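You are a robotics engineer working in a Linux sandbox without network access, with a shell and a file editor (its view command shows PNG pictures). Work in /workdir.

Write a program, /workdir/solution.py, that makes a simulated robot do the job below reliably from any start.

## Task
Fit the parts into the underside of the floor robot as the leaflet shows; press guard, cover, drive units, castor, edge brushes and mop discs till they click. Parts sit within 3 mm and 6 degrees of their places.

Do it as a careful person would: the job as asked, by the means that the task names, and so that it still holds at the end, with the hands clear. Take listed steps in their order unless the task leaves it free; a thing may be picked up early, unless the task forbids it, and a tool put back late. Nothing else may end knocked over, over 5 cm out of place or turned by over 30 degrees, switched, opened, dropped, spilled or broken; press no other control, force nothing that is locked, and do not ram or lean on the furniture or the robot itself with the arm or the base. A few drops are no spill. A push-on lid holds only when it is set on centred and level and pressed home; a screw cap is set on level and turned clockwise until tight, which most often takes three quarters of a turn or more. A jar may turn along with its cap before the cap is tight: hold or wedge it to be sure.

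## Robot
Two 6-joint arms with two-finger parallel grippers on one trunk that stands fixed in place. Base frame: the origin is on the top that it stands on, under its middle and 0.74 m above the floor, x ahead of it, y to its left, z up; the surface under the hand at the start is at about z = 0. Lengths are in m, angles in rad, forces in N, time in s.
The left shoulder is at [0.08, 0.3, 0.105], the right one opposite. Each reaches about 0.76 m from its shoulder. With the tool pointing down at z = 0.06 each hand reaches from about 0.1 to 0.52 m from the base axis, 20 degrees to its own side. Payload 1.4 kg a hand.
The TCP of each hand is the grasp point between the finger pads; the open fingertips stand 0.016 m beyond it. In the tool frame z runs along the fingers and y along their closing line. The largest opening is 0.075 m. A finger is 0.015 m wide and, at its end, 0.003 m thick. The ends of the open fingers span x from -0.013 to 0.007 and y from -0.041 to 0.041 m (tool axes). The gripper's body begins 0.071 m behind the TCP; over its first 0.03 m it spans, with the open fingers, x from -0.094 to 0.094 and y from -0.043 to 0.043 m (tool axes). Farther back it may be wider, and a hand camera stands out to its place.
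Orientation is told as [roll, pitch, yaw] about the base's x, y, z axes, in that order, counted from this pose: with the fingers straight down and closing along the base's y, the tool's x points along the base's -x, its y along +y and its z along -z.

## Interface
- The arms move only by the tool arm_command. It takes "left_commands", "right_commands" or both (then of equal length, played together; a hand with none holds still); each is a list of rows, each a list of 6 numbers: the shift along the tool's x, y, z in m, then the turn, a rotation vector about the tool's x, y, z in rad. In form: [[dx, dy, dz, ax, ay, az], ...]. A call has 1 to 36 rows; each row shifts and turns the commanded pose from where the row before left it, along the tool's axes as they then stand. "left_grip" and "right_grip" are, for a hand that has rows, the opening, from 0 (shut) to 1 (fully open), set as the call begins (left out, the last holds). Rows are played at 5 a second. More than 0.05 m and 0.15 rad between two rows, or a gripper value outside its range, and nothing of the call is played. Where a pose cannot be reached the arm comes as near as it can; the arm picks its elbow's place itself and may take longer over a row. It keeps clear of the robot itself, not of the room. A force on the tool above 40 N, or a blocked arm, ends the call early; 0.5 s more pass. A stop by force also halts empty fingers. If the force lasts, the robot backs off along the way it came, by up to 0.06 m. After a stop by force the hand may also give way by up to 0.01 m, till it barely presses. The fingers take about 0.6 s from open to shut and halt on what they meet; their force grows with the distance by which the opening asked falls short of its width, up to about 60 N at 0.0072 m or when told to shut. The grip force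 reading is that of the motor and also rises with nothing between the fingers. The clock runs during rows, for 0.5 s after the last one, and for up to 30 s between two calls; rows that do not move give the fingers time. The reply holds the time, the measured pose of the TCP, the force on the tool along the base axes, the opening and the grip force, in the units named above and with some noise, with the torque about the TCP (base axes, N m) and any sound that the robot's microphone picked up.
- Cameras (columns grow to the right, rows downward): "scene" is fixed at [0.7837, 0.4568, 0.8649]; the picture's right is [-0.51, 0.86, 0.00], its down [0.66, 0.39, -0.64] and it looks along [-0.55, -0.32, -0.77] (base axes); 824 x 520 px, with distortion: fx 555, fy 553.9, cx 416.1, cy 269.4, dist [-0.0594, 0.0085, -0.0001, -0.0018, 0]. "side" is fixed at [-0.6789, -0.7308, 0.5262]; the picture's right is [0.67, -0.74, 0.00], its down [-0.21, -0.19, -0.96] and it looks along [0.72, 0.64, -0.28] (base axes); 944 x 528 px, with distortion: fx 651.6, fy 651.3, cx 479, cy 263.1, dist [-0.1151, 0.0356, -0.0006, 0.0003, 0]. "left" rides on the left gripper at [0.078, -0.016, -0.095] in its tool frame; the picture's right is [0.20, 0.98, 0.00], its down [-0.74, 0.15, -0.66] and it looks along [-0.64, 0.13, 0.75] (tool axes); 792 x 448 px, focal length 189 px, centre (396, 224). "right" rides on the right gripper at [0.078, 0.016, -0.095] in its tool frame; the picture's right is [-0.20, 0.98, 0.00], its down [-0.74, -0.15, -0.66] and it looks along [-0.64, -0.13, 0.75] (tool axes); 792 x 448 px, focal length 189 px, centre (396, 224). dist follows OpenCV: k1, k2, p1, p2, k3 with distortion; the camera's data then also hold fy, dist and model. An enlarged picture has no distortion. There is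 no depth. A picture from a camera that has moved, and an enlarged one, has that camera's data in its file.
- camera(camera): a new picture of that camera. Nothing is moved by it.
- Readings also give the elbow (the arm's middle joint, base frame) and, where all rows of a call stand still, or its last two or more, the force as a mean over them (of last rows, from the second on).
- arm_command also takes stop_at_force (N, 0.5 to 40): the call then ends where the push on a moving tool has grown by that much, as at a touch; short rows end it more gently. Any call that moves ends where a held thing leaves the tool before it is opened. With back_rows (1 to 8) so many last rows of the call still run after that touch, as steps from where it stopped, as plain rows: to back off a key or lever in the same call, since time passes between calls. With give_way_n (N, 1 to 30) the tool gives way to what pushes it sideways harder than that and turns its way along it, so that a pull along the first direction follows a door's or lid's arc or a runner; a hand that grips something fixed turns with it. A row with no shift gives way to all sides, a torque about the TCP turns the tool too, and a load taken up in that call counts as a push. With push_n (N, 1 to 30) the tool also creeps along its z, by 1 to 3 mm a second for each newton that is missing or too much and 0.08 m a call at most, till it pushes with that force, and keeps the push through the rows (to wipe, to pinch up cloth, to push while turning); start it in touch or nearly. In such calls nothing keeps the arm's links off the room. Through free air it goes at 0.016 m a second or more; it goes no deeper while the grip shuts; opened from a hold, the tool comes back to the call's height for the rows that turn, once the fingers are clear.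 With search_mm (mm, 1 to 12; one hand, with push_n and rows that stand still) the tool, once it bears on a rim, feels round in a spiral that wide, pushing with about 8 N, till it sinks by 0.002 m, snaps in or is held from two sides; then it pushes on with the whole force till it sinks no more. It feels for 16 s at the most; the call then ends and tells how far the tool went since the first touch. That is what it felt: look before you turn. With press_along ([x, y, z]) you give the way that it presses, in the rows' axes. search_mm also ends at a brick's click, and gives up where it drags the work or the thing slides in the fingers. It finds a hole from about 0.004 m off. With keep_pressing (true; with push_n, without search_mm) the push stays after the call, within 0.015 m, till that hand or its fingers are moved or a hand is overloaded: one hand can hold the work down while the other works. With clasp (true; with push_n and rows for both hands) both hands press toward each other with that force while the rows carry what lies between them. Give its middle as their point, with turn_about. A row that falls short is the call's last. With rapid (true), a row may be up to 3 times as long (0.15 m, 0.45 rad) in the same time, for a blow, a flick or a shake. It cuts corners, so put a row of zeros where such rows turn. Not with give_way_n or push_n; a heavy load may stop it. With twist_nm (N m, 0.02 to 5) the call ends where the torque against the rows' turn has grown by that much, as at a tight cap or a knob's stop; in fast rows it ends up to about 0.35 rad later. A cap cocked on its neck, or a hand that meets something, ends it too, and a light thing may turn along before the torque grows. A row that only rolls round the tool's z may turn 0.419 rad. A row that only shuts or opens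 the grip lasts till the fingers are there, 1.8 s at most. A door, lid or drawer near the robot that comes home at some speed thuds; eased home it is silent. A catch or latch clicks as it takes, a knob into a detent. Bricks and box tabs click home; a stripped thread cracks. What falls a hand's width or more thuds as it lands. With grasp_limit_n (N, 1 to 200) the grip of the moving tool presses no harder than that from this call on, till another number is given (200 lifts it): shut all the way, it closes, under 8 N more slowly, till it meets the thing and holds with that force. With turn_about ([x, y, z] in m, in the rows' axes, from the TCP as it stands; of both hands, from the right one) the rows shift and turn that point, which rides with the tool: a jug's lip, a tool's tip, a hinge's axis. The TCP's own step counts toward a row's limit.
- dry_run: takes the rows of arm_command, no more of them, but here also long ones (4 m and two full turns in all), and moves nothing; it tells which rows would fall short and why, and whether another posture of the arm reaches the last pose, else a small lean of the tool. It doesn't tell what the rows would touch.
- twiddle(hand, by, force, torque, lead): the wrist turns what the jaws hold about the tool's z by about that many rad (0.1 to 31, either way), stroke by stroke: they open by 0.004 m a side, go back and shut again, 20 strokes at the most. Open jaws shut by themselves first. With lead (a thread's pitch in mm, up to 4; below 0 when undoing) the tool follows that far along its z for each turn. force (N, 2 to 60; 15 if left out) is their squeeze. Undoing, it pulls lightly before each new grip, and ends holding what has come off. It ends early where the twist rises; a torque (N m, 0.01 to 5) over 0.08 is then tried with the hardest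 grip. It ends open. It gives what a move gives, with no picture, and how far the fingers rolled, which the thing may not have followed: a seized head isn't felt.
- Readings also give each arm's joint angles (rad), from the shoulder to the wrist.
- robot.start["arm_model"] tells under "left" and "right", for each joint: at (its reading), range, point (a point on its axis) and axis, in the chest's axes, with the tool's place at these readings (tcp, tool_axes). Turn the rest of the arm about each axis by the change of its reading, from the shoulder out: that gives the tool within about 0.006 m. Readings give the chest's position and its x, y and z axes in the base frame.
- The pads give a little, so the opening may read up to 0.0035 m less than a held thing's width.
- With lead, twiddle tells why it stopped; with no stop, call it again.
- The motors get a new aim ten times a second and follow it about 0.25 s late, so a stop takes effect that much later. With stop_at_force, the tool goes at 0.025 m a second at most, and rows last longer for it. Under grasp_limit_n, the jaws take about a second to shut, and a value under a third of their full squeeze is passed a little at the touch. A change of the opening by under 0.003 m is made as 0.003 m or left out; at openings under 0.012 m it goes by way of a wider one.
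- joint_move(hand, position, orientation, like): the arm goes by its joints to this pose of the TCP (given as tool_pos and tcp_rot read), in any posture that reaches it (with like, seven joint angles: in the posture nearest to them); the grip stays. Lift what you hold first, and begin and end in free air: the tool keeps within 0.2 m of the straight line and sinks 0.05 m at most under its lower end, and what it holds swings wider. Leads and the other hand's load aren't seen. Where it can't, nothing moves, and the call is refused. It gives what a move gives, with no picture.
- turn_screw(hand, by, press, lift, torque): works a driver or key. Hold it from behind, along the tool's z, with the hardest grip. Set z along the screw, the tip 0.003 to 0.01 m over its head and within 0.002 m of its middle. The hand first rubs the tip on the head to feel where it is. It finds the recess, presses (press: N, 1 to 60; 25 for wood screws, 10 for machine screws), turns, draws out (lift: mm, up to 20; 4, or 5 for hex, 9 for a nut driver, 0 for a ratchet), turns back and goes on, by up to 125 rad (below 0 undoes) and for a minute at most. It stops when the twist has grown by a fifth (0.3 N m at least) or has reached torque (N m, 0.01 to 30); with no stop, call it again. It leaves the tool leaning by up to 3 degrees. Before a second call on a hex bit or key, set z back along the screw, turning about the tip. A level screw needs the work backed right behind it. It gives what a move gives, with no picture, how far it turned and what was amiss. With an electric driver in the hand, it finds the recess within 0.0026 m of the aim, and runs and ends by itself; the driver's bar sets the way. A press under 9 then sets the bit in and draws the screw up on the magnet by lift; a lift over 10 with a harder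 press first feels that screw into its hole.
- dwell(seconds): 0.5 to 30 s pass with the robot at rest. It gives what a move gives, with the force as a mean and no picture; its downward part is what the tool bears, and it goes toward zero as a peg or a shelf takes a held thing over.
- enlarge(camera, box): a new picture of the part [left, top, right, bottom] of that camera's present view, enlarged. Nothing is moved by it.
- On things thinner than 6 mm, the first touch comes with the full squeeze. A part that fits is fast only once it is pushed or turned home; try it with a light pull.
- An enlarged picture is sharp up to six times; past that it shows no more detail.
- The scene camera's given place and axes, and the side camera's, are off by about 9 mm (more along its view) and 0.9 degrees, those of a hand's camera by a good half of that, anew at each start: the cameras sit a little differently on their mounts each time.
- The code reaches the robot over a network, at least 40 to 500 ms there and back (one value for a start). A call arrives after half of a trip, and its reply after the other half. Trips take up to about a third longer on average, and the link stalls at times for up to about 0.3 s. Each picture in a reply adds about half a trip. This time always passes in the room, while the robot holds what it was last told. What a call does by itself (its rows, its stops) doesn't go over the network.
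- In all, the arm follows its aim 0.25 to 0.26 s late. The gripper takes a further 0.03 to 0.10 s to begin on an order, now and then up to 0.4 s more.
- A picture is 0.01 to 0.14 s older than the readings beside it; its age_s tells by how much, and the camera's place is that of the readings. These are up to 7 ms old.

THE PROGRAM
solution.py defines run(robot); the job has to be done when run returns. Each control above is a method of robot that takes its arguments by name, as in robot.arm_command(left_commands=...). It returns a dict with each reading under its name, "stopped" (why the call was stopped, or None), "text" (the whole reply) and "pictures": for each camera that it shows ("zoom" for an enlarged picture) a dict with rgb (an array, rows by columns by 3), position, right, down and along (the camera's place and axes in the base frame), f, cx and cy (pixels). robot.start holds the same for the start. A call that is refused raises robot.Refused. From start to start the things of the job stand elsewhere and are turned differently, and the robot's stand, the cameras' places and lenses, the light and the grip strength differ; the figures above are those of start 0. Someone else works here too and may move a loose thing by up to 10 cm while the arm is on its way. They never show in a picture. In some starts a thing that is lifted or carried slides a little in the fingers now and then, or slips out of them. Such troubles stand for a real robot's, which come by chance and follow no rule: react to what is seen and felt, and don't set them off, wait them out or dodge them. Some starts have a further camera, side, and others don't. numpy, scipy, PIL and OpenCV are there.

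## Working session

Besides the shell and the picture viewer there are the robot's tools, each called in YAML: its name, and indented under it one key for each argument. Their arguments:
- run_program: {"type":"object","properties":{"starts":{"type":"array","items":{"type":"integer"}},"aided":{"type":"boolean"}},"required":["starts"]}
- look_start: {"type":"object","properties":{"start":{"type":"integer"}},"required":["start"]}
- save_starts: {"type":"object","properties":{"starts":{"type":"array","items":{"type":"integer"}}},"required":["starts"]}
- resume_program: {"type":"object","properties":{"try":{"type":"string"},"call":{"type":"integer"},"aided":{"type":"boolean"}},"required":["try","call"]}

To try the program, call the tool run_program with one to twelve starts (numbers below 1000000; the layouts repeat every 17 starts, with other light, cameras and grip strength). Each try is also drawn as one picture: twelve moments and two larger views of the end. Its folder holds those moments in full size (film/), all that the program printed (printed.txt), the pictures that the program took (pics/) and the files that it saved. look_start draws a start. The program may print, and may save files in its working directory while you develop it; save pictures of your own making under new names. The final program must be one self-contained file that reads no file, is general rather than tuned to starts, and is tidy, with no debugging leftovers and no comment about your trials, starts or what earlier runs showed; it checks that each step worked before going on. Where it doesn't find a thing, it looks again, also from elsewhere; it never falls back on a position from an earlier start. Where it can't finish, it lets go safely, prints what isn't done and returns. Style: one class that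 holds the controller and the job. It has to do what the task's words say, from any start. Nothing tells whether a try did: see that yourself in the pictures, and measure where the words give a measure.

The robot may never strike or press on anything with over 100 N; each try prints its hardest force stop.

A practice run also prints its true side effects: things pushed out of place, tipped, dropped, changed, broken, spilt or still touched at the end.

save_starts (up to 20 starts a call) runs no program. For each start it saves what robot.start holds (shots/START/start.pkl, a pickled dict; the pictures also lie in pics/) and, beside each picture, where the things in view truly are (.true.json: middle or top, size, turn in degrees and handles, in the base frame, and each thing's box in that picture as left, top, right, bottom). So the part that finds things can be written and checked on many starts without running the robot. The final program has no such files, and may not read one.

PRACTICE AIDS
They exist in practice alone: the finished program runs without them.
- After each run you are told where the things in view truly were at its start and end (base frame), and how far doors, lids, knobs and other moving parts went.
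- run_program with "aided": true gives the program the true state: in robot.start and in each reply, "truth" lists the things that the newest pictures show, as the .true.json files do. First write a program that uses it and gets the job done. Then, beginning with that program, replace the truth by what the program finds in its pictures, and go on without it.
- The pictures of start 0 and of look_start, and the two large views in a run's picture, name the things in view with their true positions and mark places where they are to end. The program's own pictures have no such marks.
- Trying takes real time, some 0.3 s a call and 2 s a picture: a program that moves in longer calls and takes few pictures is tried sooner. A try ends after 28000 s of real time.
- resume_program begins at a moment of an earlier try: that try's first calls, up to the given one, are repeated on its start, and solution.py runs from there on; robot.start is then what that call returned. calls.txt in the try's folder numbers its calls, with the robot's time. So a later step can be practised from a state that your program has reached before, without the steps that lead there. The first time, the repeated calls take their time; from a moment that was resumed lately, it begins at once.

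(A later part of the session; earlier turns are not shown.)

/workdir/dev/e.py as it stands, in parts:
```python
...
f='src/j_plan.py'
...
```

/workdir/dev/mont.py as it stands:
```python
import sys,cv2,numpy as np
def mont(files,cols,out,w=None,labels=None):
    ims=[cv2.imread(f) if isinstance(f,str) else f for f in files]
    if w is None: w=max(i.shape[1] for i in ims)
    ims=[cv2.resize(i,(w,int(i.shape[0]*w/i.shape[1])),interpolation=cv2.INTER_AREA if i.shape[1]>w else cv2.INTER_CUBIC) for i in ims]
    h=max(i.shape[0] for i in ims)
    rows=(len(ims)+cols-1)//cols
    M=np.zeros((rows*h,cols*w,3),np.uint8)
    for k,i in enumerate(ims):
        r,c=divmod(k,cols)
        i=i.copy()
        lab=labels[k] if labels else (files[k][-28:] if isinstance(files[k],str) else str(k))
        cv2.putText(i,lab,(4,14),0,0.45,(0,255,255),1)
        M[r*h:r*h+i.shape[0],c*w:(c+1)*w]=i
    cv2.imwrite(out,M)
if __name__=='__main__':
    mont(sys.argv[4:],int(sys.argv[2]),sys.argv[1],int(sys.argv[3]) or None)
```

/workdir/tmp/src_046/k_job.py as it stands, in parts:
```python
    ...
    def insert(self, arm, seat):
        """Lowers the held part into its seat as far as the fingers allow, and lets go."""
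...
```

```bash
cd /workdir && cat dev/src/g_control.py
```

```text
# ---------------------------------------------------------------- the controller and the job

FRICTION = np.array([5.0, 13.0, 17.0, 11.0, 13.0, 12.0]) * 1e-3
STIFFNESS = np.array([80.0, 80.0, 80.0, 10.0, 10.0, 10.0])
SQUEEZE, TOUCH = 45.0, 8.0
HOVER = 45 * MM
FINGERTIPS = np.array([(-6, 0, 16), (6, 0, 16)]) * MM
PRESSES = (8, 12, 16, 20, 24, 28, 32, 36)
SEEN, SURE, TRUSTED = 0.3, 0.56, 0.66


class Assembler:
    """Drives both arms and fits the parts. A step that fails raises RuntimeError."""

    def __init__(self, robot):
        self.robot = robot
        self.kinds = part_kinds()
        self.deck_model = deck_shape()
        self.deck = self.board = self.leaflet = None
        self.stand = np.eye(4)
        self.parts = [Record(kind=kind, pose=None, last=None, seat=None, clicked=False, presses=0)
                      for kind in self.kinds for _ in kind.seats]
        self.clicked = False
        self.venture, self.mishaps = None, []
        self.random = np.random.default_rng(1)
        self.arms = [self.make_arm(name, side) for name, side in (("left", 1.0), ("right", -1.0))]

    # -------------------------------------------------------- moving

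    def make_arm(self, name, side):
        start = self.robot.start
        arm = Record(name=name, side=side, errors=np.zeros(len(ERROR_SIGMAS)), covariance=np.diag(ERROR_SIGMAS ** 2),
                     sightings=[], balance=None, part=None, held=None, width=0.0, origin=None,
                     adrift=True, stopped=None, balks=0)
        self.read(arm, start)
        arm.aim = arm.q
        arm.given_mount = inverse(links(side, arm.q)[-1]) @ camera_pose(start["pictures"][name])
        arm.rest = np.array([-0.85, -0.35, 1.6, 1.25, np.pi / 2, 0.0])
        q = self.random.uniform([-1.7, -0.9, 0.6, -0.2, 0.7, -1.9], [1.7, 1.2, 2.5, 1.45, 2.45, 1.9], (12000, 6))
        tools = links(side, q)[-1]
        q = q[(tools[:, 2, 2] < -0.55) & (tools[:, 2, 3] > 0.1) & (tools[:, 2, 3] < 0.3)]
        arm.postures = q[body_gap(arm, q) > 15 * MM]
        return arm

    def read(self, arm, reply):
        turn = Rotation.from_euler("xyz", reply[arm.name + "_tcp_rot"]).as_matrix()
        arm.q = joint_angles(arm.side, pose(turn @ TOOL_DOWN, reply[arm.name + "_tool_pos"]))[0]
        arm.opening = reply[arm.name + "_opening"]
        arm.push = reply[arm.name + "_wrist_force"][2]
        self.listen(reply)

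    def listen(self, reply):
        heard = reply["text"].lower().partition("heard:")[2]
        self.clicked |= "snap" in heard or "click" in heard

    def play(self, arm, aims, opening=None, **options):
        """Commands the joints through the aims, one a row. False if the arm was stopped or fell short."""
        aims = np.clip(np.atleast_2d(aims), *within_limits(0.035 * (arm.balks % 4)))
        if opening is not None:
            options[arm.name + "_grip"] = float(np.clip(opening / FULL_OPENING, 0, 1))
        while True:
            steps = np.diff(np.vstack([arm.aim, aims]), axis=0)
            rows = rows_through(links(arm.side, arm.aim)[-1], links(arm.side, aims)[-1])
            long = np.flatnonzero((norm(rows[:, :3]) > 0.048) | (norm(rows[:, 3:]) > 0.145))
            if not len(long):
                break
            aims = np.insert(aims, long, aims[long] - steps[long] / 2, axis=0)
        for first in range(0, len(rows), 36):
            reply = self.robot.arm_command(**{arm.name + "_commands": rows[first:first + 36].tolist()}, **options)
            self.read(arm, reply)
            arm.aim, arm.stopped = aims[:first + 36][-1], reply["stopped"]
            if arm.stopped or "out of reach" in reply["text"]:
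                arm.aim, arm.adrift = arm.q, True
                arm.balks += "at its end" in reply["text"]
                return False
        arm.balks = 0
        return True

    def anchor(self, arm):
        """Makes the commanded pose known again after a call that changed it by itself."""
        tool = links(arm.side, arm.q)[-1]
        angles = Rotation.from_matrix(tool[:3, :3] @ TOOL_DOWN).as_euler("xyz")
        try:
            reply = self.robot.joint_move(hand=arm.name, position=tool[:3, 3].tolist(), orientation=angles.tolist(),
                                          like=np.insert(arm.q, 2, 0.0).tolist())
        except self.robot.Refused:
            return
        arm.aim, arm.adrift = arm.q, bool(reply["stopped"])
        self.read(arm, reply)

    def set_grip(self, arm, opening, **options):
        self.play(arm, np.tile(arm.aim, (4, 1)), opening, **options)

    def glide(self, arm, tool, step=6 * MM, lead=1.0):
        """Moves in a straight line, each joint's aim leading it by its friction."""
        start = true_tool(arm, arm.q)
        way = gap(start, tool)
        count = int(max(norm(way[:3]) / step, norm(way[3:]) / (8 * step))) + 2
        shares = np.sin(np.arange(count + 1) / count * np.pi / 2) ** 2
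        path = solve(arm, nudge(start, np.outer(shares, way)))[0]
        rates = np.diff(path, axis=0) / np.diff(shares)[:, None]
        aims = path[1:] + lead * FRICTION * np.sign(rates) * (np.abs(rates) > 0.002)
        return self.play(arm, np.vstack([aims, aims[-1]]))

    def settle(self, arm, tool, tolerance=0.9 * MM, tries=5, pivot=np.zeros(3)):
        """Works off what is left of a move with those joints that are worth breaking loose."""
        subsets = np.array(list(product((0.0, 1.0), repeat=6)))
        weights = np.r_[1, 1, 0.7, 0.08, 0.08, 0.08]
        for attempt in range(tries + 1):
            now = true_tool(arm, arm.q)
            miss = gap(now, tool, pivot) * weights
            if norm(miss) < tolerance or attempt == tries or arm.push > TOUCH:
                break
            effect = gap(now, true_tool(arm, arm.q + 1e-6 * np.eye(6)), pivot).T * weights[:, None] / 1e-6
            usable = effect.T * subsets[..., None]
            moves = (np.linalg.inv(usable @ np.swapaxes(usable, 1, 2) + 0.015 ** 2 * np.eye(6)) @ usable) @ miss
            scatter = np.maximum(0.0015 + 0.02 * np.abs(moves), 0.005 - np.abs(moves)) * subsets * norm(effect.T)
            move = moves[np.argmin(norm(miss - moves @ effect.T) ** 2 + norm(scatter) ** 2)]
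            if not move.any():
                break
            way, lead = np.sign(move), arm.aim - arm.q
            loose = way * np.clip(lead * way, FRICTION, 2 * FRICTION + 0.01)
            aim = arm.q + np.where(way != 0, move + loose, 0.6 * lead)
            self.play(arm, [(arm.aim + aim) / 2, aim, aim])
        return norm(miss)

    def reach(self, arm, tool, **options):
        self.glide(arm, tool)
        return self.settle(arm, tool, **options)

    def lift(self, arm, height=HOVER):
        tool = true_tool(arm, arm.q)
        self.glide(arm, shift(*height * upward(tool)) @ tool, lead=1.4)

    def levers(self, arm, point):
        """How a point of the tool rises with each joint."""
        return gap(true_tool(arm, arm.q), true_tool(arm, arm.q + 1e-6 * np.eye(6)), point)[:, 2] / 1e-6

    def dip(self, arm, depth, point):
        """Sinks a little by the shoulder alone, which hardly moves the tool sideways."""
        turns = np.linspace(0, -depth / self.levers(arm, point)[1], 5) + FRICTION[1]
        self.play(arm, (arm.q + arm.aim) / 2 * (np.arange(6) != 1) + np.outer(arm.q[1] + turns, np.arange(6) == 1))

    def bear_down(self, arm, point, forces, until):
        """Presses straight down with a point of the tool, by growing forces, until a condition holds."""
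        base, levers = arm.q, self.levers(arm, point)
        for force in forces:
            aim = base - levers * force / STIFFNESS - FRICTION * np.tanh(levers / 0.03)
            if until() or not self.play(arm, [(arm.aim + aim) / 2, aim, aim]) or arm.push > 36:
                break
        done = until()
        self.relax(arm)
        return done

    def relax(self, arm):
        self.play(arm, np.linspace(arm.aim, arm.q, 4)[1:])

    # -------------------------------------------------------- keeping clear

    def obstacles(self, arm=None, without=None):
        bulks = placed(STAND_BULKS, self.stand)
        if self.deck is not None:
            bulks += placed(DECK_BULKS, self.deck)
        if self.board is None:
            bulks.append(bulk(1000, 3000, 0, 400, x=1020))
        else:
            bulks += placed([bulk(780, 320, 0, 12)], self.board)
            bulks += placed([bulk(424, 292, -130, 0, y=145)], self.leaflet @ LEANING)
        for part in self.parts:
            if part is not without and part.pose is not None:
                bulks += placed(part.kind.bulks, part.pose)
        if arm and any(part.pose is None for part in self.parts):
            bulks.append(bulk(3000, 3000, 0, 90 if self.deck is None else 65))
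        if arm:
            bulks += arm_bulks(self.other(arm), self.other(arm).q)
        return bulks

    def parked(self, arm):
        return norm(arm.q - arm.rest) < 0.15

    def other(self, arm):
        return self.arms[arm is self.arms[0]]

    def room(self, arm, q, bulks):
        """The least gap between the arm, with what it holds, and anything else."""
        load = () if arm.part is None else np.pad(carry(arm.held, arm.part.kind.corners), ((0, 0), (0, 1)))
        return clearances(*arm_balls(arm, q, arm.opening, load), bulks).min(-1)

    def waypoints(self, arm, ends):
        """Postures above and around both ends of a way, and some low and some high ones between them."""
        steps = self.random.normal(np.r_[0.07 * Z_AXIS, 0, 0, 0], [0.035] * 3 + [0.2] * 3, (24, 6))
        steps[:3] = np.outer((0.03, 0.07, 0.12), np.r_[Z_AXIS, 0, 0, 0])
        tools, shares = true_tool(arm, ends), self.random.dirichlet((3, 3), 16)
        low = true_tool(arm, shares @ ends)
        low[:, :2, 3] = self.random.normal(shares @ tools[:, :2, 3], 0.04)
        low[:, 2, 3] = self.random.uniform(0.11, 0.17, len(low))
        near = solve(arm, np.vstack([*nudge(tools[:, None], steps), low]))[0]
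        high = arm.postures[links(arm.side, arm.postures)[-1][:, 2, 3] > 0.2]
        detours = high[np.argsort(norm(high - ends[0]) + norm(high - ends[1]))[:60:5]]
        return np.vstack([np.clip(near, *within_limits(0.05)), detours])

    def peril(self, arm, tools):
        """What counts against holding a part high up, or over the gap between the floor robot and the leaflet."""
        if arm.part is None:
            return 0.0
        spots = carry(inverse(self.leaflet) @ tools @ arm.held, arm.part.kind.model.centre)
        near = 0.11 - np.hypot(np.maximum(np.abs(spots[:, 0]) - 0.1, 0), np.minimum(spots[:, 1], 0))
        return 14 * np.maximum(spots[:, 2] - 0.135, 0) + 14 * np.maximum(near, 0)

    def route(self, arm, goal):
        """Joint angles to pass through on a short way to goal that keeps well clear of everything."""
        bulks, ends = self.obstacles(arm, arm.part), np.array([arm.q, goal])
        spots, allowed = true_tool(arm, ends)[:, :3, 3], self.room(arm, ends, bulks) - 3 * MM

        def tolls(q):
            tools, room = true_tool(arm, q), self.room(arm, q, bulks)
            away = norm(tools[:, None, :3, 3] - spots)
            wanted = np.minimum((allowed + 0.25 * away).min(1), 24 * MM)
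            least = np.minimum((allowed + 0.02 * away).min(1), 6 * MM)
            crowding = np.maximum(wanted - room, 0) + np.maximum(wanted - 8 * MM - body_gap(arm, q), 0)
            return np.where(room < least, np.inf, 0.2 * crowding / MM + self.peril(arm, tools))

        nodes = np.vstack([ends, self.waypoints(arm, ends)])
        lengths = norm((nodes[:, None] - nodes) * [2, 2, 2, 1, 1, 0.5]) + 0.15
        costs, checked = lengths + np.maximum.outer(*[tolls(nodes)] * 2), np.eye(len(nodes), dtype=bool)
        for left in range(250, -1, -1):
            following = dijkstra(np.where(checked | bool(left), costs, np.inf), indices=1, return_predecessors=True)[1]
            if following[0] < 0:
                break
            path = [0]
            while path[-1] != 1:
                path.append(following[path[-1]])
            legs = [(a, b) for a, b in zip(path, path[1:]) if not checked[a, b]]
            if not legs:
                return nodes[path[1:]]
            for a, b in legs:
                q = np.linspace(nodes[a], nodes[b], 4 + int(norm(nodes[b] - nodes[a]) / 0.05))
                costs[a, b] = costs[b, a] = lengths[a, b] + tolls(q).max()
                checked[a, b] = checked[b, a] = True
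        raise RuntimeError(f"the {arm.name} arm has no free way")

    def sweep(self, arm, goal):
        """Turns the joints smoothly to these angles. False if the arm fell short of them."""
        if arm.adrift and self.room(arm, arm.q, self.obstacles(arm, arm.part)) > 8 * MM:
            self.anchor(arm)
        tools = links(arm.side, np.linspace(arm.q, goal, 9))[-1]
        steps = gap(tools[:-1], tools[1:])
        count = int(8 * max(norm(steps[:, :3]).max() / 0.028, norm(steps[:, 3:]).max() / 0.085)) + 2
        shares = np.sin(np.r_[1:count + 1, count] / count * np.pi / 2) ** 2
        lead = 0.8 * FRICTION * np.tanh((goal - arm.q) / 0.01)
        self.play(arm, arm.q + np.outer(shares, goal - arm.q) + lead)
        if arm.stopped:
            raise RuntimeError(f"the {arm.name} arm was stopped on its way")
        lag = np.abs(arm.q - goal).max()
        arm.adrift |= lag > 0.035
        return lag < 0.08

    def travel(self, arm, goal, opening=None):
        """Goes by a free way to these joint angles."""
        goal = np.clip(goal, *JOINT_LIMITS)
        for _ in range(3):
            if all(self.sweep(arm, node) for node in self.route(arm, goal)):
                break
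            if arm.push > TOUCH:
                self.lift(arm, 30 * MM)
        else:
            raise RuntimeError(f"the {arm.name} arm does not get where it should")
        if opening is not None and abs(opening - arm.opening) > 2 * MM:
            self.set_grip(arm, opening)

    def take_over(self, arm):
        """Sends the other arm out of the way."""
        other = self.other(arm)
        if not self.parked(other):
            self.travel(other, other.rest)
        other.adrift = True
```

```bash
cd /workdir && ls runs/046_start352/pics | wc -l; ls runs/046_start352/pics | tail -5; awk '$2>1400 && $2<2700' runs/046_start352/calls.txt | awk '{printf "%s:%s:%s ", $1,int($2),substr($4,1,3)}' | cut -c1-7000
```

```text
808
992_zoom.png
993_zoom.json
993_zoom.png
997_zoom.json
997_zoom.png
495:1402:arm 496:1403:arm 497:1404:joi 498:1409:arm 499:1409:enl 500:1410:enl 501:1433:arm 502:1434:joi 503:1439:arm 504:1441:arm 505:1441:enl 506:1442:enl 507:1442:enl 508:1463:arm 509:1466:arm 510:1467:arm 511:1468:enl 512:1468:enl 513:1469:enl 514:1471:arm 515:1473:arm 516:1473:enl 517:1474:enl 518:1474:enl 519:1477:arm 520:1478:arm 521:1481:arm 522:1487:arm 523:1488:joi 524:1493:arm 525:1493:enl 526:1493:enl 527:1520:arm 528:1521:joi 529:1529:arm 530:1530:arm 531:1532:arm 532:1532:enl 533:1533:enl 534:1534:enl 535:1552:arm 536:1560:arm 537:1562:arm 538:1564:arm 539:1564:enl 540:1565:enl 541:1566:enl 542:1568:arm 543:1570:arm 544:1570:enl 545:1570:enl 546:1571:enl 547:1574:arm 548:1576:arm 549:1582:arm 550:1583:joi 551:1588:arm 552:1588:enl 553:1588:enl 554:1611:arm 555:1612:joi 556:1620:arm 557:1621:arm 558:1623:arm 559:1623:enl 560:1624:enl 561:1625:enl 562:1645:arm 563:1646:arm 564:1647:enl 565:1647:enl 566:1648:enl 567:1650:arm 568:1652:arm 569:1652:enl 570:1653:enl 571:1653:enl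 572:1656:arm 573:1657:arm 574:1659:arm 575:1667:arm 576:1669:arm 577:1670:joi 578:1675:arm 579:1675:enl 580:1675:enl 581:1697:arm 582:1698:joi 583:1706:arm 584:1708:arm 585:1708:enl 586:1709:enl 587:1710:enl 588:1712:arm 589:1713:arm 590:1715:arm 591:1715:enl 592:1715:enl 593:1716:enl 594:1718:arm 595:1721:arm 596:1723:arm 597:1731:arm 598:1733:arm 599:1734:joi 600:1739:arm 601:1739:enl 602:1740:enl 603:1761:arm 604:1762:joi 605:1768:arm 606:1768:enl 607:1769:enl 608:1770:enl 609:1791:arm 610:1793:arm 611:1794:arm 612:1794:enl 613:1795:enl 614:1796:enl 615:1826:arm 616:1828:arm 617:1829:arm 618:1830:enl 619:1830:enl 620:1831:enl 621:1833:arm 622:1835:arm 623:1836:arm 624:1837:arm 625:1839:arm 626:1840:arm 627:1840:enl 628:1841:enl 629:1842:enl 630:1843:arm 631:1845:arm 632:1846:arm 633:1847:arm 634:1849:arm 635:1849:enl 636:1850:enl 637:1850:enl 638:1852:arm 639:1854:arm 640:1855:arm 641:1856:arm 642:1858:arm 643:1859:arm 644:1859:enl 645:1860:enl 646:1860:enl 647:1863:arm 648:1865:arm 649:1867:arm 650:1875:arm 651:1876:joi 652:1881:arm 653:1881:enl 654:1882:enl 655:1909:arm 656:1911:arm 657:1913:arm 658:1915:arm 659:1915:enl 660:1916:enl 661:1916:enl 662:1919:arm 663:1920:arm 664:1921:enl 665:1921:enl 666:1922:enl 667:1924:arm 668:1924:enl 669:1925:enl 670:1925:enl 671:1927:arm 672:1929:arm 673:1930:arm 674:1932:arm 675:1933:arm 676:1934:arm 677:1934:enl 678:1935:enl 679:1936:enl 680:1938:arm 681:1940:arm 682:1945:arm 683:1951:arm 684:1953:arm 685:1953:enl 686:1954:enl 687:1979:arm 688:1980:joi 689:1986:arm 690:1988:arm 691:1988:enl 692:1989:enl 693:1989:enl 694:2012:arm 695:2013:joi 696:2019:arm 697:2021:arm 698:2023:arm 699:2023:enl 700:2024:enl 701:2025:enl 702:2027:arm 703:2028:arm 704:2029:enl 705:2029:enl 706:2030:enl 707:2032:arm 708:2035:arm 709:2040:arm 710:2045:arm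 711:2047:arm 712:2047:enl 713:2047:enl 714:2078:arm 715:2079:arm 716:2084:arm 717:2084:enl 718:2085:enl 719:2085:enl 720:2108:arm 721:2116:arm 722:2117:arm 723:2118:joi 724:2124:arm 725:2125:arm 726:2126:enl 727:2126:enl 728:2127:enl 729:2129:arm 730:2131:arm 731:2132:arm 732:2132:enl 733:2133:enl 734:2133:enl 735:2135:arm 736:2135:enl 737:2136:enl 738:2136:enl 739:2139:arm 740:2141:arm 741:2147:arm 742:2148:joi 743:2153:arm 744:2153:enl 745:2154:enl 746:2177:arm 747:2178:joi 748:2186:arm 749:2187:arm 750:2189:arm 751:2189:enl 752:2190:enl 753:2212:arm 754:2215:arm 755:2216:arm 756:2217:enl 757:2217:enl 758:2218:enl 759:2220:arm 760:2222:arm 761:2223:arm 762:2224:arm 763:2226:arm 764:2227:arm 765:2227:enl 766:2228:enl 767:2228:enl 768:2230:arm 769:2232:arm 770:2233:arm 771:2234:arm 772:2236:arm 773:2237:arm 774:2237:enl 775:2238:enl 776:2239:enl 777:2240:arm 778:2242:arm 779:2243:arm 780:2245:arm 781:2245:enl 782:2246:enl 783:2246:enl 784:2248:arm 785:2250:arm 786:2251:arm 787:2251:enl 788:2252:enl 789:2252:enl 790:2255:arm 791:2257:arm 792:2260:arm 793:2267:arm 794:2268:joi 795:2273:arm 796:2273:enl 797:2273:enl 798:2299:arm 799:2301:arm 800:2306:arm 801:2306:enl 802:2307:enl 803:2308:enl 804:2324:arm 805:2324:enl 806:2324:enl 807:2325:enl 808:2327:arm 809:2329:arm 810:2330:arm 811:2331:arm 812:2333:arm 813:2334:arm 814:2334:enl 815:2335:enl 816:2336:enl 817:2337:arm 818:2339:arm 819:2340:arm 820:2341:arm 821:2343:arm 822:2344:arm 823:2344:enl 824:2345:enl 825:2346:enl 826:2347:arm 827:2349:arm 828:2350:arm 829:2351:arm 830:2353:arm 831:2354:arm 832:2354:enl 833:2355:enl 834:2355:enl 835:2358:arm 836:2359:arm 837:2361:arm 838:2362:arm 839:2364:arm 840:2367:arm 841:2367:enl 842:2367:enl 843:2368:enl 844:2370:arm 845:2378:arm 846:2380:arm 847:2380:enl 848:2381:enl 849:2383:arm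 850:2384:arm 851:2386:arm 852:2387:arm 853:2390:arm 854:2398:arm 855:2399:joi 856:2405:arm 857:2405:enl 858:2422:arm 859:2423:joi 860:2431:arm 861:2433:arm 862:2434:enl 863:2436:arm 864:2437:arm 865:2437:enl 866:2440:arm 867:2441:arm 868:2443:arm 869:2444:arm 870:2447:arm 871:2447:enl 872:2449:arm 873:2453:arm 874:2456:arm 875:2456:enl 876:2458:arm 877:2460:arm 878:2461:arm 879:2463:arm 880:2466:arm 881:2469:arm 882:2473:arm 883:2475:arm 884:2475:enl 885:2478:arm 886:2479:arm 887:2479:enl 888:2482:arm 889:2484:arm 890:2487:arm 891:2487:enl 892:2491:arm 893:2494:arm 894:2495:arm 895:2495:enl 896:2496:enl 897:2498:arm 898:2499:arm 899:2501:arm 900:2502:arm 901:2502:enl 902:2503:enl 903:2504:arm 904:2506:arm 905:2507:arm 906:2509:arm 907:2510:arm 908:2510:enl 909:2511:enl 910:2513:arm 911:2515:arm 912:2516:arm 913:2519:arm 914:2519:enl 915:2520:enl 916:2522:arm 917:2524:arm 918:2525:enl 919:2527:arm 920:2528:arm 921:2530:arm 922:2531:arm 923:2532:arm 924:2534:arm 925:2535:arm 926:2537:arm 927:2538:arm 928:2540:arm 929:2541:arm 930:2543:arm 931:2545:arm 932:2545:enl 933:2546:enl 934:2555:arm 935:2557:arm 936:2559:arm 937:2560:enl 938:2567:arm 939:2569:arm 940:2569:enl 941:2572:arm 942:2573:arm 943:2573:enl 944:2576:arm 945:2577:arm 946:2578:arm 947:2580:arm 948:2582:arm 949:2585:arm 950:2585:enl 951:2589:arm 952:2593:arm 953:2596:arm 954:2598:arm 955:2598:enl 956:2600:arm 957:2602:arm 958:2604:arm 959:2607:arm 960:2615:arm 961:2617:arm 962:2618:joi 963:2625:arm 964:2627:arm 965:2628:enl 966:2630:arm 967:2631:arm 968:2632:enl 969:2634:arm 970:2635:arm 971:2638:arm 972:2640:arm 973:2641:enl 974:2645:arm 975:2649:arm 976:2649:enl 977:2651:arm 978:2652:arm 979:2654:arm 980:2656:arm 981:2659:arm 982:2667:arm 983:2670:arm 984:2671:joi 985:2677:arm 986:2679:arm 987:2681:arm 988:2681:enl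 989:2683:arm 990:2684:arm 991:2685:enl 992:2687:arm 993:2689:arm 994:2692:arm 995:2692:enl 996:2696:arm 997:2699:arm 998:2699:enl 
```

```bash
cd /workdir && P=runs/046_start352/pics; python dev/mont.py tmp/m.png 4 400 $P/499_zoom.png $P/505_zoom.png $P/506_zoom.png $P/507_zoom.png $P/511_zoom.png $P/516_zoom.png $P/517_zoom.png $P/518_zoom.png $P/539_zoom.png $P/544_zoom.png $P/569_zoom.png $P/591_zoom.png $P/644_zoom.png $P/787_zoom.png $P/832_zoom.png $P/841_zoom.png; ls $P | grep -E '^(49|50|51)' | tr '\n' ' '
```

```text
493_zoom.json 493_zoom.png 494_zoom.json 494_zoom.png 496_zoom.json 496_zoom.png 498_zoom.json 498_zoom.png 502_zoom.json 502_zoom.png 503_zoom.json 503_zoom.png 504_zoom.json 504_zoom.png 508_zoom.json 508_zoom.png 509_zoom.json 509_zoom.png 510_zoom.json 510_zoom.png 517_zoom.json 517_zoom.png 518_zoom.json 518_zoom.png [ WARN:0@0.015] global loadsave.cpp:275 findDecoder imread_('runs/046_start352/pics/499_zoom.png'): can't open/read file: check file path/integrity
[ WARN:0@0.015] global loadsave.cpp:275 findDecoder imread_('runs/046_start352/pics/505_zoom.png'): can't open/read file: check file path/integrity
[ WARN:0@0.015] global loadsave.cpp:275 findDecoder imread_('runs/046_start352/pics/506_zoom.png'): can't open/read file: check file path/integrity
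[ WARN:0@0.015] global loadsave.cpp:275 findDecoder imread_('runs/046_start352/pics/507_zoom.png'): can't open/read file: check file path/integrity
[ WARN:0@0.016] global loadsave.cpp:275 findDecoder imread_('runs/046_start352/pics/511_zoom.png'): can't open/read file: check file path/integrity
[ WARN:0@0.016] global loadsave.cpp:275 findDecoder imread_('runs/046_start352/pics/516_zoom.png'): can't open/read file: check file path/integrity
[ WARN:0@0.065] global loadsave.cpp:275 findDecoder imread_('runs/046_start352/pics/544_zoom.png'): can't open/read file: check file path/integrity
[ WARN:0@0.065] global loadsave.cpp:275 findDecoder imread_('runs/046_start352/pics/569_zoom.png'): can't open/read file: check file path/integrity
[ WARN:0@0.097] global loadsave.cpp:275 findDecoder imread_('runs/046_start352/pics/787_zoom.png'): can't open/read file: check file path/integrity
Traceback (most recent call last):
  File "/workdir/dev/mont.py", line 17, in <module>
    mont(sys.argv[4:],int(sys.argv[2]),sys.argv[1],int(sys.argv[3]) or None)
    ~~~~^^^^^^^^^^^^^^^^^^^^^^^^^^^^^^^^^^^^^^^^^^^^^^^^^^^^^^^^^^^^^^^^^^^^
  File "/workdir/dev/mont.py", line 5, in mont
    ims=[cv2.resize(i,(w,int(i.shape[0]*w/i.shape[1])),interpolation=cv2.INTER_AREA if i.shape[1]>w else cv2.INTER_CUBIC) for i in ims]
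                             ^^^^^^^
AttributeError: 'NoneType' object has no attribute 'shape'
```

View /workdir/tmp/m.png

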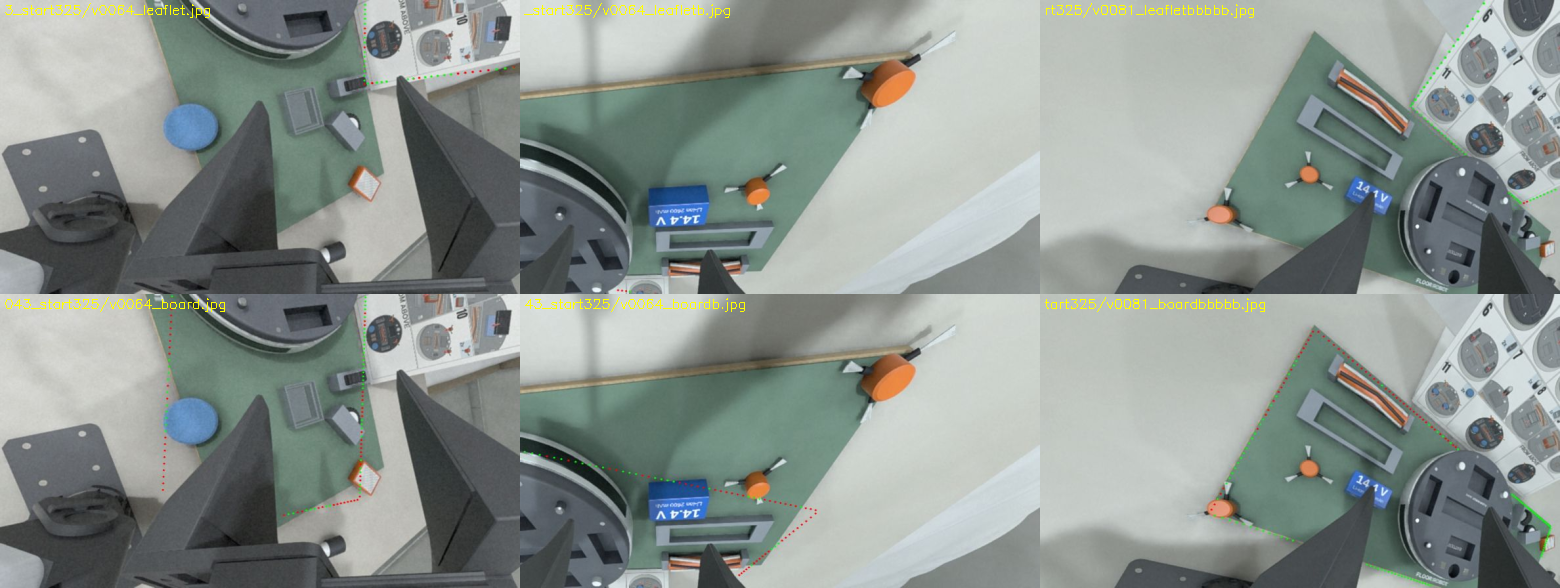

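```bash
cd /workdir && P=runs/046_start352/pics; cat $P/517_zoom.json | cut -c1-800; echo; python - <<'E'
import os,re
P='runs/046_start352/pics'
pics=sorted([f for f in os.listdir(P) if f.endswith('.png') and not f.startswith('000')],key=lambda f:int(f.split('_')[0]))
calls=[l.split() for l in open('runs/046_start352/calls.txt')]
enl=[c for c in calls if c[3] in('enlarge','camera')]
print(len(pics),len(enl))
print([(c[0],p.split('_')[0]) for c,p in zip(enl,pics) if 470<int(c[0])<600])
E
```

```text
{"position": [0.3878, -0.3393, 0.2767], "right": [0.5139, -0.7189, -0.4679], "down": [-0.7512, -0.6406, 0.1592], "along": [-0.4142, 0.2698, -0.8693], "f": 298.3, "cx": 351.8, "cy": 353.4, "age_s": 0.12}

400 400
[('476', '524'), ('477', '525'), ('478', '526'), ('481', '530'), ('482', '531'), ('483', '532'), ('485', '534'), ('486', '535'), ('487', '536'), ('490', '539'), ('491', '540'), ('492', '541'), ('499', '548'), ('500', '549'), ('505', '555'), ('506', '556'), ('507', '557'), ('511', '561'), ('512', '562'), ('513', '563'), ('516', '566'), ('517', '567'), ('518', '568'), ('525', '575'), ('526', '576'), ('532', '583'), ('533', '584'), ('534', '585'), ('539', '590'), ('540', '591'), ('541', '592'), ('544', '595'), ('545', '596'), ('546', '597'), ('552', '603'), ('553', '604'), ('559', '611'), ('560', '612'), ('561', '613'), ('564', '616'), ('565', '617'), ('566', '618'), ('569', '621'), ('570', '622'), ('571', '623'), ('579', '631'), ('580', '632'), ('585', '638'), ('586', '639'), ('587', '640'), ('591', '644'), ('592', '645'), ('593', '646')]
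```

```bash
cd /workdir && cat > dev/bycall.py <<'E'
import os,sys
sys.path.insert(0,'/workdir/dev')
run=sys.argv[1]; P=f'/workdir/runs/{run}/pics'
pics=sorted([f for f in os.listdir(P) if f.endswith('.png') and not f.startswith('000')],key=lambda f:int(f.split('_')[0]))
enl=[c for c in (l.split() for l in open(f'/workdir/runs/{run}/calls.txt')) if c[3] in('enlarge','camera')]
m={c[0]:p for c,p in zip(enl,pics)}
print(' '.join(f'{P}/{m[c]}' for c in sys.argv[2:]))
E
python dev/mont.py tmp/m.png 4 400 $(python dev/bycall.py 046_start352 476 481 485 490 505 511 516 517 518 539 544 569 644 787 832 847)
```

```text
(no output)
```

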